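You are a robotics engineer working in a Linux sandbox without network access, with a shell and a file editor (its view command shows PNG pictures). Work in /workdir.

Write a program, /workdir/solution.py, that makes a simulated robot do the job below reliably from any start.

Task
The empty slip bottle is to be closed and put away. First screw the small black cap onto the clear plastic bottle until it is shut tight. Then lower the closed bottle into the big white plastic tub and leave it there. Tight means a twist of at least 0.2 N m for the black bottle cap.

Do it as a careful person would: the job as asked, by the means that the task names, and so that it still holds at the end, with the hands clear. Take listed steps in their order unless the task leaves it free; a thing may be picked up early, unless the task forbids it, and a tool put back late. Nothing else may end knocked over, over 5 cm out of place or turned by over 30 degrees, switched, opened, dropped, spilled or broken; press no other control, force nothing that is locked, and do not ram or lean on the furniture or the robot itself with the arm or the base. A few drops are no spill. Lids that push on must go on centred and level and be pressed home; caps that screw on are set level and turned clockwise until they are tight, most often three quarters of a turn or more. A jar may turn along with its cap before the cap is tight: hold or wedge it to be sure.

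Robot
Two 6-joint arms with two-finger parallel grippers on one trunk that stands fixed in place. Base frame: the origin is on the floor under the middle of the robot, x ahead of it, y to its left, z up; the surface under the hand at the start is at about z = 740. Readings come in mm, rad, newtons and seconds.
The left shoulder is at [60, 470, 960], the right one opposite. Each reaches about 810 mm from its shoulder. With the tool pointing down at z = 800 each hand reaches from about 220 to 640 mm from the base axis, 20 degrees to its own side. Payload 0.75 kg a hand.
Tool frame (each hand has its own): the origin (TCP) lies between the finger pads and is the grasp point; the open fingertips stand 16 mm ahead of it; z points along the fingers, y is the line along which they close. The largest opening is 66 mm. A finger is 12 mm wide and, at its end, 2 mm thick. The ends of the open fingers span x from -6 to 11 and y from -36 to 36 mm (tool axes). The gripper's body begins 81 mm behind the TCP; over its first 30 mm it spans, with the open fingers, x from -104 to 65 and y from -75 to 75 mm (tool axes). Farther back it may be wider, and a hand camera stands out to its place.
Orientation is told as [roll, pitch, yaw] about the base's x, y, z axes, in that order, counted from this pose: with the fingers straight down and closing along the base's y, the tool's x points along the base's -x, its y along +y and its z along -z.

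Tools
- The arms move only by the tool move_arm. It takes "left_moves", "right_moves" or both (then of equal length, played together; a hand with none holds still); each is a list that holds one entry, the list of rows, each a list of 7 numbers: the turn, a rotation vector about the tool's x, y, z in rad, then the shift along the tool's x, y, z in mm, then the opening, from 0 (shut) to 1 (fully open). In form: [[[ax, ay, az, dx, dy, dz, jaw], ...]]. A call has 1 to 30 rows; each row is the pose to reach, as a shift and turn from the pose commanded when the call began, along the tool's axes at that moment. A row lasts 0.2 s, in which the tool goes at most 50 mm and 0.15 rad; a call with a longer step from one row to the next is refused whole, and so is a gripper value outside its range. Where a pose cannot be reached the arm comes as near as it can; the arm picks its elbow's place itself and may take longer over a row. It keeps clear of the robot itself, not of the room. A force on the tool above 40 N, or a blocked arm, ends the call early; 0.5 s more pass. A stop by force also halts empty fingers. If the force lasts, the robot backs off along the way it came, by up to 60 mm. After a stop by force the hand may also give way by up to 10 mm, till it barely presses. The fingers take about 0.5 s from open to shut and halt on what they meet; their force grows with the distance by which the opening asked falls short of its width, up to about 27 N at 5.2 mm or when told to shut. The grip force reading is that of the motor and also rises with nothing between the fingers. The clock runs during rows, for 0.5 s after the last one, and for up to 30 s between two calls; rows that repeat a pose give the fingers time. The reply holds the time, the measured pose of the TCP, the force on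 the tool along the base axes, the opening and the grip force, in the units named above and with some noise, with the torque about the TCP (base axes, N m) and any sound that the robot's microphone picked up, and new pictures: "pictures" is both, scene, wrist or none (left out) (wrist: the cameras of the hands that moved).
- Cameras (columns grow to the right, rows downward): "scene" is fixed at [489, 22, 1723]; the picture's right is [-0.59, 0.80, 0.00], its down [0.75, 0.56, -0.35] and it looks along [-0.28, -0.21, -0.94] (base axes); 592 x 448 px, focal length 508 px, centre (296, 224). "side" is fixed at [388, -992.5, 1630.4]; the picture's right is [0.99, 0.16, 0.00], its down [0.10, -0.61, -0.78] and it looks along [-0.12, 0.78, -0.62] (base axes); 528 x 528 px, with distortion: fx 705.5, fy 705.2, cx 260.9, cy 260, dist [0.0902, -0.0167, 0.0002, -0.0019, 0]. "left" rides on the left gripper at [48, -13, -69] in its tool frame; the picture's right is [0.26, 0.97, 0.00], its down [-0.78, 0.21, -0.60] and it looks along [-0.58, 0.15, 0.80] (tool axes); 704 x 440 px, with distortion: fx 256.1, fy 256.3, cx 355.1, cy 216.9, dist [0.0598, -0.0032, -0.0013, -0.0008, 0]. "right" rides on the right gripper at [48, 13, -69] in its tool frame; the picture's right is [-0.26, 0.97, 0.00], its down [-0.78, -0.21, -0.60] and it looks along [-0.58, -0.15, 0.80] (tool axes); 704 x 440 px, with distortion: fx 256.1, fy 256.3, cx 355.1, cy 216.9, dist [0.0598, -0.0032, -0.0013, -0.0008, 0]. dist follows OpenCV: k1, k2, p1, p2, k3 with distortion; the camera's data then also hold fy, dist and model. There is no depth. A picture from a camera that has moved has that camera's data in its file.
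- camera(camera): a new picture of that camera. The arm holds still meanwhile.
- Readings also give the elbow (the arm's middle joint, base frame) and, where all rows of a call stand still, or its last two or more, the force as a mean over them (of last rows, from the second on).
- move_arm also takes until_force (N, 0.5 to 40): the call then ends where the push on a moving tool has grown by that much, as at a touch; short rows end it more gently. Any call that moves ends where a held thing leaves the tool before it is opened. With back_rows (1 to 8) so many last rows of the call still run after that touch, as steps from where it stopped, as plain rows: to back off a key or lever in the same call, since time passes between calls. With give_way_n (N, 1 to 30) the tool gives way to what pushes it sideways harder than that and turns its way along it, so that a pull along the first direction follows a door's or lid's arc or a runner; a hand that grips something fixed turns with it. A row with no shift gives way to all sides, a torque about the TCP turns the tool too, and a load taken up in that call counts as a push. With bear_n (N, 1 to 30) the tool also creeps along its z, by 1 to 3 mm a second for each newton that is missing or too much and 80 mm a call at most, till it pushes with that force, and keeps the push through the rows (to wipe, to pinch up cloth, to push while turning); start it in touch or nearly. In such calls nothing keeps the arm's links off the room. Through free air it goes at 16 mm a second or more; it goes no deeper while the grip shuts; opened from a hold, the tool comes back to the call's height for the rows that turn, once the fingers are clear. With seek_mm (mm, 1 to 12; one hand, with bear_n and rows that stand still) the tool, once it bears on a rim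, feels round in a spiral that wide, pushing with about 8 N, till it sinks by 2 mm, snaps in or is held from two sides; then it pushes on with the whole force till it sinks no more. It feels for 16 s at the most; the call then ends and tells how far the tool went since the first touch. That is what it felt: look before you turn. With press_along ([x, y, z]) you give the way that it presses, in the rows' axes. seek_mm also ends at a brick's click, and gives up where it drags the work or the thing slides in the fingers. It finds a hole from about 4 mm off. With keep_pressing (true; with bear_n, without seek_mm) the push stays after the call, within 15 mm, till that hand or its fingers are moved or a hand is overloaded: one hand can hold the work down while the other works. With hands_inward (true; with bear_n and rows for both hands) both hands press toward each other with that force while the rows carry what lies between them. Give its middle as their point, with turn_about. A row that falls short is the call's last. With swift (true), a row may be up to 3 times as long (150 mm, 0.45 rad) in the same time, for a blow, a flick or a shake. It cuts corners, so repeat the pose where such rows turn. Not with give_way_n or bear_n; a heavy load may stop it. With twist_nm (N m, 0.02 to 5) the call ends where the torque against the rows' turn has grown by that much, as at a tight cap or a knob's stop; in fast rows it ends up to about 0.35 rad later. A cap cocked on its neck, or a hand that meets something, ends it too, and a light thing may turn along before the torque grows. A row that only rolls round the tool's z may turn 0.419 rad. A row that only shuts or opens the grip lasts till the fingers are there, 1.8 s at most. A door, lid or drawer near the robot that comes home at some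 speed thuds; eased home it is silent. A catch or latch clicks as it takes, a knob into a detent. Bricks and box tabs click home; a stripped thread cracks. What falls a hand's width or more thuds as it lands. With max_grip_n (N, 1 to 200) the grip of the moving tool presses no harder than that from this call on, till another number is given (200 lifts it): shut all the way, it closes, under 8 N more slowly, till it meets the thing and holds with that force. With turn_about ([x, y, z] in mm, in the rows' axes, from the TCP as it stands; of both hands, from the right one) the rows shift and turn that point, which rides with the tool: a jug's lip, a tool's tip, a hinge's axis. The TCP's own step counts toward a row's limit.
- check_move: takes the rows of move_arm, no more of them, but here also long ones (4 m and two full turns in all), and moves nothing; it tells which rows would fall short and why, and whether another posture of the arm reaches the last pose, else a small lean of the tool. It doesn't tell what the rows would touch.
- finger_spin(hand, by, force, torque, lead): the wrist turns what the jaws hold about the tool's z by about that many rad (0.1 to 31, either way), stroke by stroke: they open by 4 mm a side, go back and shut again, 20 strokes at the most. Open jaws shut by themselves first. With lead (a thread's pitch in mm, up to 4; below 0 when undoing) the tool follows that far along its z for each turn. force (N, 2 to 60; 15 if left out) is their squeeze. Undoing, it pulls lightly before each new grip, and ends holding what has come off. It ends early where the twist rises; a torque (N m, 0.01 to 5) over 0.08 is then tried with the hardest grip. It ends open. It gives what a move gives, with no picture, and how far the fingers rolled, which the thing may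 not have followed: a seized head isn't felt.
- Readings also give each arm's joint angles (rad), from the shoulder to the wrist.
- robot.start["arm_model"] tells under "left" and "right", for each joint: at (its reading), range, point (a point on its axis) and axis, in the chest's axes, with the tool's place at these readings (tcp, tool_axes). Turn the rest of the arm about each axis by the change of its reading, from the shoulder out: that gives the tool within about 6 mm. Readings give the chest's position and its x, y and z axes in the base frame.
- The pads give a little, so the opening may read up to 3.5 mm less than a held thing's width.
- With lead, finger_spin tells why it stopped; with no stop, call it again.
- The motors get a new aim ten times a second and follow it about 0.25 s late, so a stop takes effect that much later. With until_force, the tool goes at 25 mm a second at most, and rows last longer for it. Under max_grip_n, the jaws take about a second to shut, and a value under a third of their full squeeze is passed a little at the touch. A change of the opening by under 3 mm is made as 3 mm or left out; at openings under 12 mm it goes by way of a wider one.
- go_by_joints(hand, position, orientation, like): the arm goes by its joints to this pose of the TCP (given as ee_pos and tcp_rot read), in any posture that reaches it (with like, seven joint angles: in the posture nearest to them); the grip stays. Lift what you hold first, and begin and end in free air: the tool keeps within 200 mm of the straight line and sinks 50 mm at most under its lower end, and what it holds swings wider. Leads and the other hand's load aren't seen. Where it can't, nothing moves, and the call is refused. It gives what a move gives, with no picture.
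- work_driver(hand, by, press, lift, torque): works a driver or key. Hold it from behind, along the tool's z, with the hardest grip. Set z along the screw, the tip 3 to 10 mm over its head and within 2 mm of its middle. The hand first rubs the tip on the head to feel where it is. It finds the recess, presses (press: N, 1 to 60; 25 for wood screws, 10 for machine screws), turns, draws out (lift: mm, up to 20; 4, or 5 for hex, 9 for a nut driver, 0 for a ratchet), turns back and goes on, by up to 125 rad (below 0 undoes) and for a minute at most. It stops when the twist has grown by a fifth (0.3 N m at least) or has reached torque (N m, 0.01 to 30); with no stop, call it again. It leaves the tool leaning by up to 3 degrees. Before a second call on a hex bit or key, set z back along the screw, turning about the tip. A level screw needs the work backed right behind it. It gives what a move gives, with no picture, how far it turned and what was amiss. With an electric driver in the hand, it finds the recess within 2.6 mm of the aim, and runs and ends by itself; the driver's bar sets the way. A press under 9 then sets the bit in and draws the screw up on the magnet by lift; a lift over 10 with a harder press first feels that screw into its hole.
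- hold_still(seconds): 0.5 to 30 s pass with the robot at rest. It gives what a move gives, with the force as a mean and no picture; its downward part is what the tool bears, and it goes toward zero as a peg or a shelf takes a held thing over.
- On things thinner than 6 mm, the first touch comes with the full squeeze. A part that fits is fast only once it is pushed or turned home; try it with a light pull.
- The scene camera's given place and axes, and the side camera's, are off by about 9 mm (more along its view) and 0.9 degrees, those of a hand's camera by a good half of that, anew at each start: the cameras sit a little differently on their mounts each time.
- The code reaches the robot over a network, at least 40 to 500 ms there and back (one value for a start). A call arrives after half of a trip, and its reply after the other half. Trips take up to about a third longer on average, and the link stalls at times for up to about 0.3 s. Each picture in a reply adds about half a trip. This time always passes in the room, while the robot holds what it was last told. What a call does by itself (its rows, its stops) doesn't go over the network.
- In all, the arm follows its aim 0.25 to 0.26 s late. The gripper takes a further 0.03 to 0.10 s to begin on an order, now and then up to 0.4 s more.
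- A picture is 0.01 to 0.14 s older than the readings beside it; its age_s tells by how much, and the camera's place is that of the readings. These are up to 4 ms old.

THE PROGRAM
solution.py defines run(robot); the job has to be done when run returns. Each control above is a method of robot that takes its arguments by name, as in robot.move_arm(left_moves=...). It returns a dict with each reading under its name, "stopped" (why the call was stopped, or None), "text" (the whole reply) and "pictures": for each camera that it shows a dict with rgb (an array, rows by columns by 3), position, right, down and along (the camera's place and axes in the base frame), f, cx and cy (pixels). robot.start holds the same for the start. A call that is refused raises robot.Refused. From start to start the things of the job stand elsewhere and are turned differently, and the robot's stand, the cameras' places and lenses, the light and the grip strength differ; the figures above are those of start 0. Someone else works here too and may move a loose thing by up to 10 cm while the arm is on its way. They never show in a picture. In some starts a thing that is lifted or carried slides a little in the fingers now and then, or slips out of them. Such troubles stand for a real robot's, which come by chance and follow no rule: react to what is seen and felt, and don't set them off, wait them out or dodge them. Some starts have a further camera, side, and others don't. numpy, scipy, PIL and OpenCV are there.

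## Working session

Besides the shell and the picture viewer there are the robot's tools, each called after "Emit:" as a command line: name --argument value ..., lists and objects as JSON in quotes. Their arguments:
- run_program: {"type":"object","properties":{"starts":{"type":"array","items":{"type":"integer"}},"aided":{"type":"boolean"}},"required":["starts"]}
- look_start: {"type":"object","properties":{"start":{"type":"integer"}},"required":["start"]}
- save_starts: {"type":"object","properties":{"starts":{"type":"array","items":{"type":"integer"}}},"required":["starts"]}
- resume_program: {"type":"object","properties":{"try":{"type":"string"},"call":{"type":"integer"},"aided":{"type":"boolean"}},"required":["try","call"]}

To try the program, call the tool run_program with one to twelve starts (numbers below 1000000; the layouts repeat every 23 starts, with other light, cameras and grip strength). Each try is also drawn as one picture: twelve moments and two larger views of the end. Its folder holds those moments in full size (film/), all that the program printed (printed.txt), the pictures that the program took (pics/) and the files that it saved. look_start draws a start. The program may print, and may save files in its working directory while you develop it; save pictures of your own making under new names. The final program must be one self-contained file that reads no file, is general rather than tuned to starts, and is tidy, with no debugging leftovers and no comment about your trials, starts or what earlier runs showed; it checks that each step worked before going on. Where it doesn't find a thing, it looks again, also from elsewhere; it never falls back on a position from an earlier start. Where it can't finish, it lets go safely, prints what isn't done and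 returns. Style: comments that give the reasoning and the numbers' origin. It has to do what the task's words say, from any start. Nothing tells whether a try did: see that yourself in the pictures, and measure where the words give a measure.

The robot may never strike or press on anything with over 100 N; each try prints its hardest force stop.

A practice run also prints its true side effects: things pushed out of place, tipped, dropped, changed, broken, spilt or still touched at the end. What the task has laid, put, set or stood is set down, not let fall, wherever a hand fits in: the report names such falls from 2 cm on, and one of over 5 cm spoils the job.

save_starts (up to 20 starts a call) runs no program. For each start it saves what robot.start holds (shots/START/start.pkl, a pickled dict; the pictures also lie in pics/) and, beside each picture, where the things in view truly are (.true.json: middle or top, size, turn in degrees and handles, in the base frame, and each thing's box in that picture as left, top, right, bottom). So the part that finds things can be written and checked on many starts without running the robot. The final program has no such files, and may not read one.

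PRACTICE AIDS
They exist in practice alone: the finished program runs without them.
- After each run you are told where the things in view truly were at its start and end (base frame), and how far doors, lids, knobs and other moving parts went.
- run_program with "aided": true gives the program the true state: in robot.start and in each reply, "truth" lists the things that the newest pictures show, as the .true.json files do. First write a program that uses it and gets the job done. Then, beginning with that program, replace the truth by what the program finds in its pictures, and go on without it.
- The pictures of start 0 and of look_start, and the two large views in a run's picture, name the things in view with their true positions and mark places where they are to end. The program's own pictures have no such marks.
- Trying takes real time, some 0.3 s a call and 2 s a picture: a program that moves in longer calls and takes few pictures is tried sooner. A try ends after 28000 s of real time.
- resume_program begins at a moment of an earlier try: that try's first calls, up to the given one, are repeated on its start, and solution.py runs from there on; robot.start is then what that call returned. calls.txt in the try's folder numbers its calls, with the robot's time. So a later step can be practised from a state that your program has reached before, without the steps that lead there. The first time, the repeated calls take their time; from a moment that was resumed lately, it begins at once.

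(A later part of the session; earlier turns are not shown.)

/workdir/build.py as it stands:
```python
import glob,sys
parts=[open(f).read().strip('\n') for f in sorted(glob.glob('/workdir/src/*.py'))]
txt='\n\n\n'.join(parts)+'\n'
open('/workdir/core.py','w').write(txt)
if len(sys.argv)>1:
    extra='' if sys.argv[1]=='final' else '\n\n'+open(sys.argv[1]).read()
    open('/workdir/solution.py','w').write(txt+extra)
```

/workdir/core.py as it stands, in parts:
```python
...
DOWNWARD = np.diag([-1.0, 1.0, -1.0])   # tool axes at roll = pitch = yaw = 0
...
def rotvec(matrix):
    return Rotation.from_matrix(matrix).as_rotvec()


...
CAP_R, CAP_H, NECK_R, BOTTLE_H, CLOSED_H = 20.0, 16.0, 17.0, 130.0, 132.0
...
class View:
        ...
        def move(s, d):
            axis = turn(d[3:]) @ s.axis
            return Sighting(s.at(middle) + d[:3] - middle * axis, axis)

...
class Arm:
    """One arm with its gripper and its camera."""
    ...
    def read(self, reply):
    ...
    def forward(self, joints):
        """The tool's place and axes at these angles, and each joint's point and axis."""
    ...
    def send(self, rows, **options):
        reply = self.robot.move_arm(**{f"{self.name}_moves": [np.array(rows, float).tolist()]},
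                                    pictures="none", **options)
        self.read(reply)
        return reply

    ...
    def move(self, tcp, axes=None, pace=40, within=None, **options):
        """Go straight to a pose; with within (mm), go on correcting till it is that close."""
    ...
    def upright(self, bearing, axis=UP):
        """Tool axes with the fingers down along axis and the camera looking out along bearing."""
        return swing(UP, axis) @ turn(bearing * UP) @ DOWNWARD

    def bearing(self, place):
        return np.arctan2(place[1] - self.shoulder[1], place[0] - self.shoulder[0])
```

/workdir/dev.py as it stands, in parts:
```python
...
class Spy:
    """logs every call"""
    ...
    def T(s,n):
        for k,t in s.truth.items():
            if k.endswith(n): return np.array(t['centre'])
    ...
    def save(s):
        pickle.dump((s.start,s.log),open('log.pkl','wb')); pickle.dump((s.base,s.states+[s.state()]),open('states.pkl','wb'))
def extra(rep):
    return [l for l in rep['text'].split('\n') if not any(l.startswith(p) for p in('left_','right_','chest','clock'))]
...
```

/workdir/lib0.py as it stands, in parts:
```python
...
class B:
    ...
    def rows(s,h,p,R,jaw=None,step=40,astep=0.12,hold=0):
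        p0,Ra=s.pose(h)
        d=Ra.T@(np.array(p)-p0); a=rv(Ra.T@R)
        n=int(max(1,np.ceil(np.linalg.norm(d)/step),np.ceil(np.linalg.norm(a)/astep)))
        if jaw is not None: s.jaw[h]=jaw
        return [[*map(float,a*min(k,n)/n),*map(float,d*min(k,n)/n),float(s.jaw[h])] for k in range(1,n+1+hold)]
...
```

```bash
cd /workdir && cut -c1-220 runs/010*/printed.txt
```

```text
 [60] 60.2 l [310.7, 14.6, 875.0] F[-6.7, 12.1, 12.3] Tz0.04 w37.8 q7 2.796    rel -33 bot [305.0, 7.0, 804.0] y85 t0 cap [305.0, 7.0, 868.0] t0
 [61] 61.2 l [309.9, 14.4, 874.7] F[-4.9, 5.5, 13.0] Tz0.07 w38.1 q7 2.014    rel -77 bot [305.0, 7.0, 805.0] y84 t1 cap [304.0, 7.0, 868.0] t1
      off [ -3.3  33.2  15.6 -11.3  -6.7 -15.8]
 [62] 62.1 l [310.7, 15.2, 874.2] F[8.0, -17.7, 19.1] Tz0.08 w38.1 q7 1.21    rel -122 bot [305.0, 7.0, 805.0] y83 t1 cap [305.0, 8.0, 868.0] t1
      off [ -2.8  35.1  10.4  -7.   -2.5 -11.7]
 [63] 63.1 l [310.4, 15.1, 873.9] F[-7.8, 10.5, 11.4] Tz0.02 w38.1 q7 0.414    rel -168 bot [305.0, 7.0, 805.0] y83 t1 cap [304.0, 8.0, 867.0] t1
      off [ -2.9  34.9   9.7  -7.8  -2.  -15.4]
 [64] 64.1 l [309.5, 14.7, 873.4] F[1.7, -6.1, 16.0] Tz0.03 w38.1 q7 -0.389    rel 146 bot [305.0, 8.0, 805.0] y83 t1 cap [304.0, 8.0, 867.0] t2
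      off [ -4.1  34.8   8.3  -8.9  -0.  -13.3]
 [65] 65.1 l [308.8, 15.0, 872.7] F[-4.9, 7.6, 13.2] Tz0.13 w37.8 q7 -1.187    rel 100 bot [305.0, 8.0, 805.0] y83 t1 cap [303.0, 9.0, 866.0] t2
      off [ -4.8  31.5  11.7  -9.1  -6.  -15.1]
 [66] 66.1 l [309.5, 16.0, 871.9] F[-2.7, 1.5, 13.0] Tz0.07 w37.8 q7 -1.986    rel 54 bot [305.0, 8.0, 805.0] y83 t1 cap [304.0, 9.0, 866.0] t2
      off [ -4.2  31.3   9.2  -5.3  -4.5 -14.7]
 [67] 67.1 l [309.6, 15.8, 871.5] F[-4.5, 6.4, 10.6] Tz0.05 w37.8 q7 -2.786    rel 9 bot [305.0, 8.0, 805.0] y83 t1 cap [304.0, 9.0, 865.0] t1
      off [ -4.9  29.   12.   -4.   -6.1 -18.2]
 [68] 68.1 l [309.4, 16.0, 871.9] F[-7.6, 12.9, -4.1] Tz0.05 w37.8 q7 -2.798    rel 9 bot [305.0, 8.0, 805.0] y82 t1 cap [304.0, 9.0, 866.0] t1
 [69] 69.2 l [309.5, 16.0, 872.2] F[2.0, -3.1, 0.8] Tz0.03 w66.0 q7 -2.798    rel 9 bot [306.0, 7.0, 804.0] y82 t0 cap [306.0, 7.0, 865.0] t0
 [70] 72.6 l [309.6, 15.8, 872.4] F[-0.4, 0.2, -0.2] Tz0.02 w66.0 q7 2.787    rel 9 bot [306.0, 7.0, 804.0] y82 t0 cap [306.0, 7.0, 865.0] t0
closed [310.2  22.5 735. ] tilt [ 2.9 -0.7] 0.86 1.00 in tool [ -2.7   1.2 137.5] [-0.1 -1.2]
 [72] 73.7 l [308.9, 15.8, 877.2] F[-10.7, 21.7, -1.8] Tz0.06 w66.0 q7 2.796    rel 9 bot [306.0, 7.0, 804.0] y82 t0 cap [306.0, 7.0, 865.0] t0
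 [73] 74.5 l [308.6, 15.1, 875.7] F[-10.0, 20.7, -2.5] Tz0.04 w66.0 q7 2.794    rel 9 bot [306.0, 7.0, 804.0] y82 t0 cap [306.0, 7.0, 865.0] t0
closed [310.   22.3 735.4] tilt [ 2.9 -0.6] 0.85 1.00 in tool [  0.    0.1 140.5] [-0.   0.1]
 [75] 76.2 l [308.7, 14.8, 875.8] F[-9.6, 18.7, 0.2] Tz-0.03 w38.7 q7 2.793    rel 9 bot [305.0, 7.0, 805.0] y82 t1 cap [303.0, 6.0, 866.0] t1
closed [310.   22.1 736.2] tilt [ 3.1 -1.7] 0.86 0.85 in tool [ -0.1   0.1 139.8] [1.2 0. ]
 [77] 77.5 l [309.0, 14.8, 875.5] F[5.9, -12.2, 12.5] Tz0.03 w38.7 q7 2.793    rel 9 bot [305.0, 7.0, 805.0] y82 t1 cap [304.0, 6.0, 865.0] t1
      off [ 0.5 19.1  8.6 -0.1 -1.8  4.4] [0.32, -7.19, -6.84, 0.16, -2.16, 0.01]
 [78] 78.6 l [309.0, 14.8, 875.7] F[1.3, -3.1, 14.0] Tz-0.03 w38.7 q7 2.796    rel 9 bot [305.0, 7.0, 805.0] y82 t1 cap [304.0, 7.0, 865.0] t1
      off [-0.1 29.4 13.8  0.2 -4.3  0.3] [0.21, -7.47, -4.79, 0.2, -0.48, -0.04]
 [79] 79.6 l [309.3, 15.0, 875.6] F[7.6, -12.0, 20.2] Tz0.02 w38.7 q7 2.796    rel 8 bot [305.0, 7.0, 805.0] y83 t1 cap [304.0, 7.0, 865.0] t1
      off [ 1.7 38.9 13.3 -2.6  0.2  0.5] [-0.49, -11.22, -9.16, -0.1, -2.21, -0.01]
 [80] 80.6 l [309.3, 15.1, 875.5] F[4.5, -7.1, 20.8] Tz0.02 w38.7 q7 2.796    rel 8 bot [305.0, 7.0, 805.0] y83 t1 cap [304.0, 7.0, 865.0] t1
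      off [ 0.5 43.9 17.4 -1.  -2.1 -0.8] [-0.3, -11.19, -7.88, -0.06, -1.2, 0.0]
 [81] 81.6 l [309.5, 15.2, 875.4] F[-3.9, 8.4, 16.5] Tz0.12 w38.7 q7 2.606    rel -2 bot [305.0, 7.0, 805.0] y82 t1 cap [304.0, 7.0, 865.0] t1
      off [ 1.5 43.8 17.4 -2.8 -2.  -8.6]
 [82] 82.5 l [309.5, 15.2, 875.3] F[2.4, -2.9, 19.0] Tz0.16 w38.7 q7 2.414    rel -12 bot [305.0, 7.0, 805.0] y81 t1 cap [304.0, 7.0, 865.0] t1
      off [  1.   43.2  18.   -1.5  -2.8 -16.6]
 [83] 83.5 l [307.7, 14.0, 875.0] F[-5.3, 8.5, 16.0] Tz0.13 w38.7 q7 2.215    rel -14 bot [302.0, 5.0, 805.0] y72 t1 cap [301.0, 6.0, 865.0] t1
      off [ -1.6  44.4  14.9  -5.6   1.8 -16.6]
 [84] 84.5 l [305.9, 13.2, 874.8] F[2.4, -8.7, 20.8] Tz0.2 w38.7 q7 2.018    rel -15 bot [299.0, 4.0, 804.0] y61 t1 cap [299.0, 5.0, 865.0] t1
      off [ -3.7  43.2  16.5 -10.2  -0.7 -20.7]
 [85] 85.5 l [305.3, 13.5, 874.6] F[4.8, -14.8, 24.0] Tz0.28 w38.7 q7 1.817    rel -18 bot [298.0, 5.0, 804.0] y53 t0 cap [298.0, 5.0, 865.0] t1
      off [ -3.5  43.   16.1 -12.7  -3.  -19.9]
 [86] 86.5 l [305.2, 13.6, 874.6] F[-0.5, -3.9, 20.9] Tz0.32 w38.7 q7 1.621    rel -19 bot [297.0, 5.0, 804.0] y43 t0 cap [298.0, 6.0, 865.0] t1
      off [ -3.6  44.2  13.9 -12.8  -1.3 -24.8]
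 [87] 87.5 l [305.3, 13.7, 874.5] F[-0.1, -3.6, 21.5] Tz0.36 w38.7 q7 1.419    rel -20 bot [297.0, 6.0, 804.0] y32 t0 cap [297.0, 6.0, 864.0] t1
      off [ -3.4  43.   15.7 -12.5  -3.6 -19.5]
 [88] 88.5 l [305.6, 13.9, 874.5] F[1.2, -7.0, 23.2] Tz0.35 w38.7 q7 1.22    rel -20 bot [297.0, 6.0, 804.0] y21 t0 cap [298.0, 7.0, 864.0] t1
      off [ -3.6  43.4  15.   -9.9  -3.1 -21.3]
 [89] 89.6 l [305.4, 14.1, 874.6] F[-0.3, -3.2, 21.5] Tz0.31 w38.7 q7 1.018    rel -21 bot [298.0, 7.0, 804.0] y10 t0 cap [298.0, 7.0, 864.0] t1
      off [ -4.4  45.3  11.8  -8.2  -1.  -20.3]
 [90] 90.6 l [305.9, 14.5, 874.6] F[3.4, -7.8, 22.5] Tz0.37 w38.7 q7 0.819    rel -20 bot [298.0, 8.0, 804.0] y-2 t0 cap [298.0, 8.0, 864.0] t0
      off [ -3.8  45.2  12.   -6.5  -1.8 -20.9]
 [91] 91.6 l [306.6, 14.9, 874.4] F[0.7, -4.5, 20.2] Tz0.31 w38.7 q7 0.62    rel -21 bot [299.0, 9.0, 804.0] y-13 t0 cap [299.0, 9.0, 864.0] t0
      off [ -2.8  44.8  12.1  -4.9  -2.  -21. ]
 [92] 92.6 l [307.3, 15.2, 874.6] F[1.2, -5.4, 20.5] Tz0.28 w38.7 q7 0.419    rel -21 bot [300.0, 9.0, 804.0] y-24 t0 cap [300.0, 10.0, 864.0] t0
      off [ -2.7  45.1  12.1  -1.   -1.9 -20.8]
 [93] 93.6 l [308.3, 15.5, 874.6] F[0.9, -3.0, 20.9] Tz0.31 w38.7 q7 0.22    rel -21 bot [301.0, 10.0, 804.0] y-35 t0 cap [301.0, 10.0, 864.0] t0
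      off [ -0.6  45.3  11.8  -1.2  -0.4 -23.6]
 [94] 94.5 l [308.8, 15.9, 874.7] F[0.7, -0.4, 19.5] Tz0.28 w38.7 q7 0.016    rel -21 bot [302.0, 11.0, 804.0] y-47 t0 cap [302.0, 11.0, 865.0] t0
      off [  0.3  44.3  13.9  -0.1  -3.6 -17.9]
 [95] 95.5 l [309.4, 15.7, 874.8] F[1.9, -3.0, 20.0] Tz0.32 w38.7 q7 -0.18    rel -21 bot [303.0, 11.0, 804.0] y-58 t0 cap [303.0, 11.0, 864.0] t0
      off [  0.9  45.1  12.8   0.6  -0.  -24.6]
 [96] 96.5 l [309.5, 15.8, 874.9] F[-2.9, 4.1, 16.9] Tz0.21 w38.7 q7 -0.384    rel -21 bot [303.0, 11.0, 804.0] y-70 t0 cap [303.0, 11.0, 865.0] t0
      off [  1.7  45.5  12.4  -0.6   0.3 -17.8]
 [97] 97.6 l [309.6, 15.8, 874.9] F[-0.5, 1.1, 18.8] Tz0.24 w38.7 q7 -0.585    rel -21 bot [304.0, 11.0, 804.0] y-81 t0 cap [304.0, 11.0, 864.0] t0
      off [  1.7  44.9  13.6  -0.2  -0.7 -19.1]
 [98] 98.6 l [309.7, 15.8, 874.9] F[-0.9, 0.9, 18.0] Tz0.19 w38.7 q7 -0.784    rel -21 bot [304.0, 11.0, 804.0] y-93 t0 cap [304.0, 11.0, 865.0] t0
      off [  1.9  43.9  15.4  -0.2  -2.4 -18.1]
 [99] 99.6 l [309.9, 15.7, 874.9] F[-1.9, 4.3, 17.0] Tz0.23 w38.7 q7 -0.988    rel -21 bot [305.0, 10.0, 804.0] y-104 t0 cap [305.0, 10.0, 865.0] t0
      off [  2.3  44.4  14.5  -0.3  -0.3 -14. ]
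 [100] 100.7 l [309.9, 15.5, 874.6] F[2.7, -4.4, 19.7] Tz0.27 w38.7 q7 -1.183    rel -21 bot [305.0, 10.0, 804.0] y-116 t0 cap [305.0, 10.0, 865.0] t0
      off [  2.2  44.1  14.   -0.5   1.6 -18.2]
 [101] 101.7 l [309.7, 15.3, 874.7] F[-4.0, 8.4, 15.9] Tz0.25 w38.7 q7 -1.381    rel -21 bot [305.0, 10.0, 804.0] y-127 t0 cap [305.0, 10.0, 865.0] t0
      off [  1.7  44.4  13.8  -0.5   2.3 -23.7]
 [102] 102.7 l [309.5, 15.2, 874.7] F[-3.1, 6.4, 17.2] Tz0.27 w38.7 q7 -1.58    rel -21 bot [305.0, 9.0, 804.0] y-138 t0 cap [305.0, 9.0, 865.0] t0
      off [  1.5  44.1  14.4  -1.2   1.7 -22.7]
```

```bash
cd /workdir
cat > x6.py <<'E'
import sys; sys.path.insert(0,'/workdir')
from dev import *
def run(robot):
    r=Spy(robot,0)
    try: go(r)
    finally: r.save()
def jump(L,dq,n=1,hold=0):
    tcp,axes=L.forward(L.command)[:2]; rows=[]
    for k in range(1,n+1):
        p,f=L.forward(L.command+dq*k/n)[:2]; rows.append([*rotvec(axes.T@f),*(axes.T@(p-tcp)),L.jaw])
    L.command=L.command+dq
    return L.send(rows+rows[-1:]*hold)
def go(r):
    L=Arm(r,'left'); R=Arm(r,'right'); r.arms=[L,R]
    R.move([280,-400,1100],DOWNWARD)
    p=np.array([330,20,1000.]); L.move(p,L.upright(L.bearing(p))); L.move(p-[0,0,50])
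    for t in (0.5,0.5,1,2,4,8):
        L.read(r.hold_still(seconds=t)); print('still',t,L.tcp,(L.command-L.joints)*1e3)
    q0=L.joints.copy()
    step=np.array([1.5,4,3,1.5,1.5,1.5])/1e3
    for s,n in ((1,8),(-1,18),(1,18)):
        for i in range(n):
            jump(L,s*step); print(s,'q',(L.joints-q0)*1e3,'off',(L.command-L.joints)*1e3)
    for t in (0.5,1,4):
        L.read(r.hold_still(seconds=t)); print('still',t,L.tcp,(L.command-L.joints)*1e3)
    for m,n in ((-12,1),(12,1),(-12,4),(12,4),(-12,12),(12,12),(3,1),(3,1),(-20,1),(-3,1),(-3,1)):
        jump(L,m*step,n); print(m,n,'q',(L.joints-q0)*1e3,'off',(L.command-L.joints)*1e3)
        jump(L,0*step); print('    again','q',(L.joints-q0)*1e3,'off',(L.command-L.joints)*1e3)
    rep=r.move_arm(left_moves=[[[0,0,0,0,0,0,1]]],pictures='wrist'); print(list(rep['pictures']),extra(rep))
E
python3 build.py x6.py
```

```text
(no output)
```

Emit:
run_program --starts '[18,0]' --aided true

```text
start 18: the program crashed; ended at 86 s after 73 calls; force stops 0; side effects: none; picture: runs/011_start18/film.png
truly, at the start (base frame, mm): slip bottle middle [304.0, 11.0, 804.0], turned 85.0 degrees; reclaim tub middle [320.0, -218.0, 805.0], turned -88.0 degrees; black bottle cap middle [360.0, 140.0, 747.0], turned -90.0 degrees; wire scoring tool middle [473.0, 259.0, 746.0], turned -86.0 degrees
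truly, at the end (base frame, mm): slip bottle middle [304.0, 11.0, 804.0], turned 85.0 degrees; reclaim tub middle [320.0, -218.0, 805.0], turned -88.0 degrees; black bottle cap middle [360.0, 140.0, 747.0], turned -90.0 degrees; wire scoring tool middle [473.0, 259.0, 746.0], turned -86.0 degrees; wooden spoon middle [512.0, 400.0, 747.0], turned -89.0 degrees
8] [-0.2  9.8  6.6  1.6 -0.2 -0.3]
still 4 [315.5  24.2 919.7] [-0.9  8.   6.   1.5 -0.7 -1. ]
-12 1 q [ -1.   28.7 -13.8  -0.3   7.1  -4.9] off [ -3.5 -35.7  -1.7  -6.4  -9.4  -2.2]
    again q [ -1.2  27.4 -18.9  -2.2   7.5  -4. ] off [ -3.3 -34.3   3.3  -4.5  -9.8  -3.1]
12 1 q [12.3 39.1 -2.7  7.4 20.6  6.9] off [ 1.2  2.  23.1  4.  -4.9  4. ]
    again q [12.3 41.3 -2.   9.4 24.6  6.9] off [ 1.2 -0.3 22.4  1.9 -8.9  4. ]
-12 4 q [ -5.1  29.8 -18.4  -2.5   9.6 -10. ] off [  0.6 -36.7   2.8  -4.2 -11.9   2.8]
    again q [ -5.   27.5 -18.1  -2.2   7.6  -4.8] off [  0.5 -34.4   2.5  -4.4  -9.9  -2.3]
12 4 q [10.6 33.9  7.   9.5 18.1  8.1] off [ 2.9  7.2 13.5  1.9 -2.4  2.8]
    again q [11.1 34.7  7.2  8.5 19.   8.6] off [ 2.4  6.3 13.2  2.8 -3.3  2.3]
-12 12 q [-0.4 25.1 -8.7 -5.2  2.6 -4. ] off [ -4.1 -32.   -6.8  -1.4  -4.9  -3.1]
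    again q [ -0.3  25.9 -11.5  -5.2   4.6  -4. ] off [ -4.1 -32.8  -4.1  -1.4  -6.9  -3.1]
12 12 q [12.2 28.2 18.3  9.5  7.5  8.6] off [ 1.3 12.9  2.2  1.8  8.2  2.3]
    again q [12.4 28.4 18.9  9.5  7.6  8.8] off [ 1.1 12.7  1.5  1.8  8.   2.1]
3 1 q [13.8 37.5 30.  16.9 15.4  9.8] off [ 4.2 15.6 -0.5 -1.   4.8  5.6]
    again q [14.6 38.6 29.8 15.7 16.5  8.8] off [ 3.4 14.5 -0.4  0.1  3.7  6.6]
3 1 q [20.4 52.7 32.7 16.8 22.3 24.4] off [ 2.2 12.4  5.8  3.5  2.3 -4.5]
    again q [20.5 53.  33.9 16.9 22.8 24.6] off [ 2.  12.1  4.6  3.4  1.9 -4.7]
Traceback (most recent call last):
  File "solution.py", line 548, in run
    try: go(r)
         ~~^^^
  File "solution.py", line 570, in go
    jump(L,m*step,n); print(m,n,'q',(L.joints-q0)*1e3,'off',(L.command-L.joints)*1e3)
    ~~~~^^^^^^^^^^^^
  File "solution.py", line 555, in jump
    return L.send(rows+rows[-1:]*hold)
           ~~~~~~^^^^^^^^^^^^^^^^^^^^^
  File "solution.py", line 458, in send
    reply = self.robot.move_arm(**{f"{self.name}_moves": [np.array(rows, float).tolist()]},
  File "/workdir/dev.py", line 23, in g
    rep=f(**kw); s.see(rep)
Refused: row 1 steps farther than a row can; nothing moved

start 0: the program crashed; ended at 90 s after 73 calls; force stops 0; side effects: none; picture: runs/011_start0/film.png
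truly, at the start (base frame, mm): slip bottle middle [438.0, 55.0, 804.0], turned 14.0 degrees; reclaim tub middle [302.0, -250.0, 805.0], turned -82.0 degrees; black bottle cap middle [360.0, 140.0, 747.0], turned -90.0 degrees; wire scoring tool middle [473.0, 259.0, 746.0], turned -86.0 degrees
truly, at the end (base frame, mm): slip bottle middle [438.0, 55.0, 804.0], turned 14.0 degrees; reclaim tub middle [302.0, -250.0, 805.0], turned -82.0 degrees; black bottle cap middle [360.0, 140.0, 747.0], turned -90.0 degrees; wire scoring tool middle [473.0, 259.0, 746.0], turned -86.0 degrees
2.8]
still 1 [317.   21.  940.4] [ 0.   7.4  5.7  0.7 -3.9  2.5]
still 4 [316.8  20.9 939.9] [-0.4  5.5  7.3  0.7 -5.6  2. ]
-12 1 q [ -3.    3.7 -19.5  -3.9   8.7  -5.8] off [ -1.  -40.6   7.   -1.2 -15.3  -1.5]
    again q [ -3.9   1.7 -20.2  -3.8   6.5  -6.6] off [ -0.1 -38.6   7.7  -1.2 -13.1  -0.6]
12 1 q [ 9.4  1.  28.   9.1  4.   5.8] off [ 4.6 10.2 -4.5  3.8  7.4  5. ]
    again q [10.2  0.3 29.9 10.1  4.8  6.4] off [ 3.9 10.8 -6.4  2.8  6.6  4.3]
-12 4 q [-1.7 -4.  -6.2 -1.9  0.3 -4.6] off [ -2.3 -32.8  -6.3  -3.2  -6.8  -2.7]
    again q [-2.6 -4.9 -7.4 -1.9  0.3 -6.4] off [ -1.4 -32.   -5.1  -3.2  -6.8  -0.8]
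12 4 q [ 9.8 -4.5 23.1  9.   5.4  3.2] off [ 4.2 15.7  0.4  3.9  6.   7.6]
    again q [10.8 -2.8 23.1  9.1  5.7  5.2] off [ 3.2 13.9  0.4  3.9  5.7  5.6]
-12 12 q [-3.7 -6.5 -8.5 -3.7 -6.1 -7.4] off [ -0.3 -30.4  -4.   -1.3  -0.5   0.1]
    again q [-3.8 -8.1 -6.9 -3.7 -8.  -7.5] off [ -0.1 -28.7  -5.6  -1.3   1.4   0.3]
12 12 q [12.9  3.2 14.  12.1  8.8  7.1] off [1.1 8.  9.5 0.8 2.7 3.6]
    again q [13.1  3.  14.9 12.1  8.   7.3] off [0.9 8.1 8.6 0.8 3.4 3.5]
3 1 q [16.2 17.4 15.  12.7 16.5 17.4] off [ 2.3  5.8 17.5  4.8 -0.5 -2.2]
    again q [17.5 20.  17.8 10.9 23.1 18.9] off [ 1.   3.2 14.7  6.5 -7.1 -3.6]
3 1 q [19.7 26.4 28.8 20.2 23.5 18.6] off [ 3.4  8.7 12.7  1.7 -3.1  1.2]
    again q [21.6 29.9 28.4 20.4 23.3 20.5] off [ 1.4  5.2 13.1  1.5 -2.9 -0.7]
Traceback (most recent call last):
  File "solution.py", line 548, in run
    try: go(r)
         ~~^^^
  File "solution.py", line 570, in go
    jump(L,m*step,n); print(m,n,'q',(L.joints-q0)*1e3,'off',(L.command-L.joints)*1e3)
    ~~~~^^^^^^^^^^^^
  File "solution.py", line 555, in jump
    return L.send(rows+rows[-1:]*hold)
           ~~~~~~^^^^^^^^^^^^^^^^^^^^^
  File "solution.py", line 458, in send
    reply = self.robot.move_arm(**{f"{self.name}_moves": [np.array(rows, float).tolist()]},
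  File "/workdir/dev.py", line 23, in g
    rep=f(**kw); s.see(rep)
Refused: row 1 steps farther than a row can; nothing moved
```

```bash
cd /workdir; cut -c1-220 runs/011*/printed.txt; echo; cut -c1-220 runs/012*/printed.txt
```

```text
still 0.5 [330.   19.6 944.4] [  3.5 -31.2   7.    1.   -4.7  -1.8]
still 0.5 [329.9  19.7 944.5] [  3.4 -30.6   6.2   1.   -4.5   0.1]
still 1 [329.7  19.7 944.7] [  3.1 -30.    5.9   1.   -4.8  -0.2]
still 2 [329.4  19.7 945.2] [  2.6 -27.4   2.9   0.9  -2.5  -0.7]
still 4 [329.3  19.9 946. ] [  2.6 -25.2   1.8   0.9  -2.5  -0.7]
still 8 [329.   19.8 947.6] [  2.  -20.9  -0.5   0.9  -0.6  -1.2]
1 q [ 0.2  1.1 -3.   2.   5.8  0.1] off [  3.3 -18.    5.5   0.4  -4.9   0.2]
1 q [4.6 0.3 7.8 2.  0.9 2.5] off [  0.4 -13.2  -2.3   1.9   1.5  -0.7]
1 q [4.3 0.  8.  5.  2.  1.9] off [ 2.2 -8.9  0.5  0.4  1.9  1.3]
1 q [ 7.4 -0.5 14.9  6.  -0.5  4.9] off [ 0.6 -4.3 -3.4  0.9  5.9 -0.2]
1 q [ 7.9 -0.4 14.8  7.   4.6  4.4] off [ 1.6 -0.5 -0.3  1.4  2.3  1.9]
1 q [ 7.9 -0.9 18.6  7.   3.2  4.4] off [ 3.1  4.  -1.1  2.9  5.2  3.4]
1 q [10.2  0.5 17.1  7.  12.4  3.8] off [ 2.3  6.7  3.5  4.4 -2.5  5.5]
1 q [10.3 -1.1 21.3 12.1 10.8  4.5] off [ 3.7 12.3  2.2  0.9  0.6  6.3]
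-1 q [10.3  0.1 19.8 12.1 13.   4.6] off [ 2.2  7.1  0.7 -0.6 -3.1  4.7]
-1 q [10.1 -1.  20.4 12.1 11.6  4.3] off [ 0.9  4.1 -2.9 -2.1 -3.2  3.4]
-1 q [10.4 -0.2 10.2 10.  13.   4.8] off [-0.9 -0.6  4.3 -1.6 -6.1  1.4]
-1 q [ 9.7 -0.4  9.1  9.  10.3  3.2] off [-1.7 -4.5  2.4 -2.1 -4.9  1.6]
-1 q [ 9.8  0.4  0.7  7.  10.9  4.3] off [-3.3 -9.2  7.8 -1.6 -7.  -1.1]
-1 q [ 8.9  0.5 -3.3  5.  12.7  2.6] off [ -3.9 -13.4   8.8  -1.1 -10.3  -0.8]
-1 q [ 6.1  1.1 -4.9  4.  10.8  0.9] off [ -2.6 -18.    7.4  -1.6  -9.9  -0.6]
-1 q [ 6.7  1.6 -6.1 -0.   6.5  1.7] off [ -4.7 -22.4   5.6   0.9  -7.1  -2.9]
-1 q [ 0.7  0.1 -4.9  2.   4.8 -4.4] off [ -0.2 -25.    1.4  -2.6  -6.9   1.7]
-1 q [ 0.9  0.  -5.4 -1.9  0.3 -4. ] off [ -1.9 -28.9  -1.1  -0.1  -3.9  -0.3]
-1 q [ 0.4 -0.8 -8.5 -3.9  1.3 -4.3] off [ -2.9 -32.   -1.    0.4  -6.4  -1.5]
-1 q [-2.3 -6.1 -9.3 -1.8 -3.7 -5.2] off [ -1.7 -30.8  -3.2  -3.2  -2.9  -2.1]
-1 q [ -3.6  -9.6 -14.5  -4.6  -6.   -7.3] off [ -1.8 -31.2  -1.   -1.9  -2.1  -1.5]
-1 q [ -2.9 -12.  -12.6  -8.7  -8.5  -6.1] off [ -4.1 -32.9  -5.9   0.6  -1.1  -4.1]
-1 q [ -8.6 -19.8 -11.1  -6.4 -13.2 -10. ] off [  0.1 -29.1 -10.4  -3.2   2.1  -1.8]
-1 q [ -9.2 -26.5 -12.5  -9.2 -15.2 -10.3] off [ -0.8 -26.4 -12.   -1.9   2.6  -2.9]
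-1 q [ -8.8 -26.4 -21.2 -13.1 -15.6  -9.6] off [ -2.6 -30.5  -6.3   0.6   1.5  -5.1]
-1 q [-10.2 -27.5 -25.9 -13.  -11.8 -11. ] off [ -2.8 -33.4  -4.6  -1.1  -3.8  -5.2]
1 q [ -9.7 -27.7 -28.4 -14.9 -16.1 -10.3] off [ -1.8 -29.1   0.9   2.4   2.   -4.5]
1 q [-10.  -29.1 -25.3 -10.9 -19.8 -10.9] off [  0.  -23.7   0.8  -0.2   7.2  -2.3]
1 q [-10.4 -27.9 -20.  -11.  -15.3 -11.4] off [  2.  -21.   -1.5   1.4   4.2  -0.3]
1 q [ -9.7 -28.2 -18.5  -8.1 -14.4 -10.9] off [  2.7 -16.6   0.    0.    4.8   0.7]
1 q [ -7.1 -29.7 -16.4  -8.3 -12.   -8.4] off [  1.6 -11.2   0.9   1.7   3.9  -0.4]
1 q [ -6.  -28.9 -10.4  -6.4 -11.8  -7.4] off [ 2.  -7.9 -2.1  1.4  5.2  0.2]
1 q [ -5.5 -28.6  -9.2  -3.6  -5.2  -5.2] off [ 3.  -4.2 -0.3  0.1  0.1 -0.5]
1 q [ -3.3 -28.2 -10.   -2.8   0.2  -3.1] off [ 2.3 -0.6  3.5  0.7 -3.8 -1.1]
1 q [ -1.3 -30.   -1.4   2.2  -5.6  -1.5] off [ 1.8  5.1 -2.1 -2.7  3.6 -1.3]
1 q [  0.6 -28.4  -3.6   0.1  -1.    0.6] off [ 1.5  7.5  3.1  0.9  0.5 -1.8]
1 q [  1.1 -29.7   8.8   0.1  -5.2  -0.9] off [ 2.4 12.8 -6.3  2.3  6.1  1.1]
1 q [  4.7 -29.3  12.5  -0.   -4.2   2.7] off [ 0.3 16.5 -7.   4.   6.6 -1. ]
1 q [  5.  -20.1  11.4   7.   -0.3   3.5] off [ 1.5 11.2 -2.9 -1.6  4.2 -0.2]
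1 q [  6.3 -13.1   8.2   7.   11.9   1.8] off [ 1.7  8.3  3.3 -0.1 -6.5  2.9]
1 q [ 10.7 -11.7  10.1   5.   10.6   6.3] off [-1.1 10.9  4.4  3.4 -3.7 -0.1]
1 q [13.  -6.8 12.2  5.  11.6  7.6] off [-1.9  9.9  5.3  4.9 -3.1  0.1]
1 q [13.5  0.  11.2 12.1 14.7  7.7] off [-0.9  7.1  9.3 -0.7 -4.8  1.5]
1 q [13.7 -0.4 22.  12.2  9.3  7.9] off [ 0.3 11.6  1.5  0.8  2.1  2.8]
still 0.5 [317.2  20.9 940.8] [ 0.2 10.2  2.1  0.8  0.8  2.8]
still 1 [317.   21.  940.4] [ 0.   7.4  5.7  0.7 -3.9  2.5]
still 4 [316.8  20.9 939.9] [-0.4  5.5  7.3  0.7 -5.6  2. ]
-12 1 q [ -3.    3.7 -19.5  -3.9   8.7  -5.8] off [ -1.  -40.6   7.   -1.2 -15.3  -1.5]
    again q [ -3.9   1.7 -20.2  -3.8   6.5  -6.6] off [ -0.1 -38.6   7.7  -1.2 -13.1  -0.6]
12 1 q [ 9.4  1.  28.   9.1  4.   5.8] off [ 4.6 10.2 -4.5  3.8  7.4  5. ]
    again q [10.2  0.3 29.9 10.1  4.8  6.4] off [ 3.9 10.8 -6.4  2.8  6.6  4.3]
-12 4 q [-1.7 -4.  -6.2 -1.9  0.3 -4.6] off [ -2.3 -32.8  -6.3  -3.2  -6.8  -2.7]
    again q [-2.6 -4.9 -7.4 -1.9  0.3 -6.4] off [ -1.4 -32.   -5.1  -3.2  -6.8  -0.8]
12 4 q [ 9.8 -4.5 23.1  9.   5.4  3.2] off [ 4.2 15.7  0.4  3.9  6.   7.6]
    again q [10.8 -2.8 23.1  9.1  5.7  5.2] off [ 3.2 13.9  0.4  3.9  5.7  5.6]
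-12 12 q [-3.7 -6.5 -8.5 -3.7 -6.1 -7.4] off [ -0.3 -30.4  -4.   -1.3  -0.5   0.1]
    again q [-3.8 -8.1 -6.9 -3.7 -8.  -7.5] off [ -0.1 -28.7  -5.6  -1.3   1.4   0.3]
12 12 q [12.9  3.2 14.  12.1  8.8  7.1] off [1.1 8.  9.5 0.8 2.7 3.6]
    again q [13.1  3.  14.9 12.1  8.   7.3] off [0.9 8.1 8.6 0.8 3.4 3.5]
3 1 q [16.2 17.4 15.  12.7 16.5 17.4] off [ 2.3  5.8 17.5  4.8 -0.5 -2.2]
    again q [17.5 20.  17.8 10.9 23.1 18.9] off [ 1.   3.2 14.7  6.5 -7.1 -3.6]
3 1 q [19.7 26.4 28.8 20.2 23.5 18.6] off [ 3.4  8.7 12.7  1.7 -3.1  1.2]
    again q [21.6 29.9 28.4 20.4 23.3 20.5] off [ 1.4  5.2 13.1  1.5 -2.9 -0.7]
Traceback (most recent call last):
  File "solution.py", line 548, in run
    try: go(r)
         ~~^^^
  File "solution.py", line 570, in go
    jump(L,m*step,n); print(m,n,'q',(L.joints-q0)*1e3,'off',(L.command-L.joints)*1e3)
    ~~~~^^^^^^^^^^^^
  File "solution.py", line 555, in jump
    return L.send(rows+rows[-1:]*hold)
           ~~~~~~^^^^^^^^^^^^^^^^^^^^^
  File "solution.py", line 458, in send
    reply = self.robot.move_arm(**{f"{self.name}_moves": [np.array(rows, float).tolist()]},
  File "/workdir/dev.py", line 23, in g
    rep=f(**kw); s.see(rep)
Refused: row 1 steps farther than a row can; nothing moved
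still 0.5 [328.5  21.9 944.3] [ 2.7 14.1 -0.7 -0.7  4.7 -1.9]
still 0.5 [328.4  22.  943.9] [ 2.6 14.6 -2.8 -0.7  6.4 -2. ]
still 1 [328.2  22.2 943.4] [ 2.5 13.9 -3.2 -0.7  5.6 -2.1]
still 2 [328.   21.9 942.4] [ 1.9 11.9 -3.2 -0.7  6.5 -2.8]
still 4 [327.7  22.3 941.7] [ 1.8 12.1 -5.8 -0.7  6.9 -2.9]
still 8 [327.5  22.4 940.8] [ 1.5  9.1 -3.6 -0.7  3.7 -1.1]
1 q [ 1.8  1.  -0.4  0.   1.4  1.8] off [ 1.2 12.  -0.1  0.8  3.8 -1.4]
1 q [5.  5.5 1.2 0.1 5.3 5. ] off [-0.5 11.6  1.2  2.2  1.4 -3.1]
1 q [5.4 9.6 2.6 5.1 6.8 5.1] off [ 0.6 11.5  2.9 -1.3  1.4 -1.7]
1 q [ 5.7 14.6  3.   5.2  8.4  5.3] off [ 1.8 10.5  5.4  0.2  1.3 -0.5]
1 q [ 6.9 18.3  5.   5.3 11.7  6.6] off [ 2.1 10.7  6.5  1.6 -0.5 -0.2]
1 q [10.1 19.8 11.   5.4  9.2  8.7] off [ 0.5 13.3  3.4  2.9  3.5 -0.8]
1 q [10.5 24.1 14.1 10.6  9.7  9.9] off [ 1.5 12.9  3.4 -0.7  4.5 -0.5]
1 q [11.9 32.6 13.8 11.6 17.5  9.3] off [ 1.6  8.4  6.6 -0.3 -1.8  1.6]
-1 q [12.  32.1 15.1 11.6 16.7  9.3] off [ 0.   5.   2.3 -1.8 -2.5  0.1]
-1 q [12.1 32.5 14.7 11.6 16.7  9.4] off [-1.6  0.5 -0.2 -3.3 -4.  -1.5]
-1 q [11.3 33.  13.8 11.6 17.1  8.7] off [-2.3 -4.  -2.4 -4.7 -5.9 -2.3]
-1 q [ 8.8 34.1 10.1 10.4 16.8  6.2] off [-1.3 -9.  -1.7 -5.  -7.1 -1.3]
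-1 q [ 7.5 33.5  4.3 11.1 14.2  2.9] off [ -1.5 -12.4   1.1  -7.3  -6.    0.5]
-1 q [ 7.9 33.7 -6.6  2.2 15.8  4.7] off [ -3.4 -16.6   9.    0.2  -9.2  -2.9]
-1 q [ 4.  33.3 -6.   3.9 12.7 -0.2] off [ -1.  -20.3   5.5  -3.   -7.5   0.6]
-1 q [ 3.5 33.6 -7.2  3.8  9.7 -1.8] off [ -1.9 -24.5   3.7  -4.5  -6.    0.7]
-1 q [  0.9  34.8 -10.    3.8  12.3  -2.3] off [ -0.9 -29.7   3.5  -5.9 -10.1  -0.3]
-1 q [  0.1  32.6 -10.8   3.8   8.2  -3.1] off [ -1.6 -31.6   1.2  -7.4  -7.5  -1. ]
-1 q [ -1.2  25.4 -11.5  -3.2   1.   -4.9] off [ -1.8 -28.4  -1.1  -1.9  -1.8  -0.7]
-1 q [ -1.2  23.5 -14.1  -5.2   2.6  -3.8] off [ -3.3 -30.4  -1.4  -1.5  -4.9  -3.3]
-1 q [ -5.6  15.4 -12.7  -5.2  -2.8  -9.3] off [ -0.4 -26.3  -5.9  -3.   -1.1   0.6]
-1 q [ -6.7  14.9 -17.3  -5.1  -2.7  -8.3] off [ -0.8 -29.9  -4.3  -4.6  -2.6  -1.8]
-1 q [ -7.8  14.8 -27.2  -5.    0.3  -9.4] off [ -1.2 -33.8   2.6  -6.1  -7.1  -2.2]
-1 q [ -8.9   9.  -29.2 -11.9  -2.9 -10. ] off [ -1.6 -31.9   1.7  -0.8  -5.4  -3.1]
-1 q [-10.3   8.  -35.1 -11.8  -1.1 -11.5] off [ -1.7 -34.9   4.5  -2.4  -8.7  -3.2]
-1 q [-13.4   0.1 -33.1 -11.5  -8.2 -14.4] off [ -0.1 -31.   -0.5  -4.1  -3.1  -1.7]
1 q [-13.4  -1.9 -30.3 -11.5 -10.  -14.5] off [  1.4 -25.1  -0.3  -2.6   0.2  -0.1]
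1 q [-13.1  -2.8 -24.1 -11.6 -10.3 -14.1] off [  2.6 -20.2  -3.4  -1.    2.    1. ]
1 q [-12.3  -2.5 -24.9 -11.7  -7.7 -11.4] off [  3.3 -16.4   0.3   0.5   0.9  -0.2]
1 q [-10.1  -3.  -14.2  -6.8 -12.9  -9.6] off [  2.7 -12.   -7.4  -2.9   7.6  -0.5]
1 q [ -9.3  -3.3 -13.7  -6.9  -8.1  -6.8] off [ 3.4 -7.7 -4.9 -1.3  4.3 -1.8]
1 q [ -8.3  -3.7 -13.   -6.9  -8.4  -5.8] off [ 3.8 -3.2 -2.6  0.2  6.1 -1.3]
1 q [ -4.9  -2.5 -14.7  -6.9  -5.8  -2.4] off [ 1.9 -0.4  2.1  1.8  5.  -3.2]
1 q [ -3.8  -3.  -14.2  -1.9  -2.8   0.3] off [ 2.4  4.1  4.6 -1.7  3.5 -4.4]
1 q [ -3.2  -2.6 -14.    0.    5.5  -3.2] off [ 3.2  7.6  7.4 -2.2 -3.4  0.6]
1 q [ -0.6   1.7 -11.4  -2.    7.7  -0.4] off [ 2.1  7.3  7.9  1.3 -4.  -0.7]
1 q [ 2.6  1.7 -4.3 -2.   4.6  2.7] off [ 0.4 11.4  3.8  2.8  0.6 -2.3]
1 q [ 5.2  7.2 -5.1 -1.9  7.9  5.3] off [-0.7  9.9  7.6  4.2 -1.3 -3.4]
1 q [5.6 9.  0.2 5.1 5.8 5.3] off [ 0.4 12.1  5.2 -1.3  2.4 -1.9]
1 q [ 6.9 15.8  1.1  5.2  7.1  6.5] off [ 0.7  9.2  7.4  0.1  2.6 -1.6]
1 q [ 8.4 21.7  0.4  5.2 12.9  6.1] off [ 0.6  7.4 11.   1.6 -1.7  0.3]
1 q [ 8.9 22.2  6.4  9.4 11.3  8.4] off [ 1.6 10.9  8.  -1.1  1.4 -0.5]
1 q [10.9 27.5  9.8  9.5 14.6  8.3] off [ 1.1  9.5  7.6  0.4 -0.4  1.1]
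1 q [13.4 29.1 13.7  9.7 14.1 10.8] off [ 0.1 12.   6.7  1.7  1.6  0.1]
still 0.5 [316.2  23.9 921.5] [-0.1 10.8  7.4  1.6  0.1 -0.2]
still 1 [316.   24.1 920.8] [-0.2  9.8  6.6  1.6 -0.2 -0.3]
still 4 [315.5  24.2 919.7] [-0.9  8.   6.   1.5 -0.7 -1. ]
-12 1 q [ -1.   28.7 -13.8  -0.3   7.1  -4.9] off [ -3.5 -35.7  -1.7  -6.4  -9.4  -2.2]
    again q [ -1.2  27.4 -18.9  -2.2   7.5  -4. ] off [ -3.3 -34.3   3.3  -4.5  -9.8  -3.1]
12 1 q [12.3 39.1 -2.7  7.4 20.6  6.9] off [ 1.2  2.  23.1  4.  -4.9  4. ]
    again q [12.3 41.3 -2.   9.4 24.6  6.9] off [ 1.2 -0.3 22.4  1.9 -8.9  4. ]
-12 4 q [ -5.1  29.8 -18.4  -2.5   9.6 -10. ] off [  0.6 -36.7   2.8  -4.2 -11.9   2.8]
    again q [ -5.   27.5 -18.1  -2.2   7.6  -4.8] off [  0.5 -34.4   2.5  -4.4  -9.9  -2.3]
12 4 q [10.6 33.9  7.   9.5 18.1  8.1] off [ 2.9  7.2 13.5  1.9 -2.4  2.8]
    again q [11.1 34.7  7.2  8.5 19.   8.6] off [ 2.4  6.3 13.2  2.8 -3.3  2.3]
-12 12 q [-0.4 25.1 -8.7 -5.2  2.6 -4. ] off [ -4.1 -32.   -6.8  -1.4  -4.9  -3.1]
    again q [ -0.3  25.9 -11.5  -5.2   4.6  -4. ] off [ -4.1 -32.8  -4.1  -1.4  -6.9  -3.1]
12 12 q [12.2 28.2 18.3  9.5  7.5  8.6] off [ 1.3 12.9  2.2  1.8  8.2  2.3]
    again q [12.4 28.4 18.9  9.5  7.6  8.8] off [ 1.1 12.7  1.5  1.8  8.   2.1]
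3 1 q [13.8 37.5 30.  16.9 15.4  9.8] off [ 4.2 15.6 -0.5 -1.   4.8  5.6]
    again q [14.6 38.6 29.8 15.7 16.5  8.8] off [ 3.4 14.5 -0.4  0.1  3.7  6.6]
3 1 q [20.4 52.7 32.7 16.8 22.3 24.4] off [ 2.2 12.4  5.8  3.5  2.3 -4.5]
    again q [20.5 53.  33.9 16.9 22.8 24.6] off [ 2.  12.1  4.6  3.4  1.9 -4.7]
Traceback (most recent call last):
  File "solution.py", line 548, in run
    try: go(r)
         ~~^^^
  File "solution.py", line 570, in go
    jump(L,m*step,n); print(m,n,'q',(L.joints-q0)*1e3,'off',(L.command-L.joints)*1e3)
    ~~~~^^^^^^^^^^^^
  File "solution.py", line 555, in jump
    return L.send(rows+rows[-1:]*hold)
           ~~~~~~^^^^^^^^^^^^^^^^^^^^^
  File "solution.py", line 458, in send
    reply = self.robot.move_arm(**{f"{self.name}_moves": [np.array(rows, float).tolist()]},
  File "/workdir/dev.py", line 23, in g
    rep=f(**kw); s.see(rep)
Refused: row 1 steps farther than a row can; nothing moved
cut: 'runs/012*/printed.txt': No such file or directory
```

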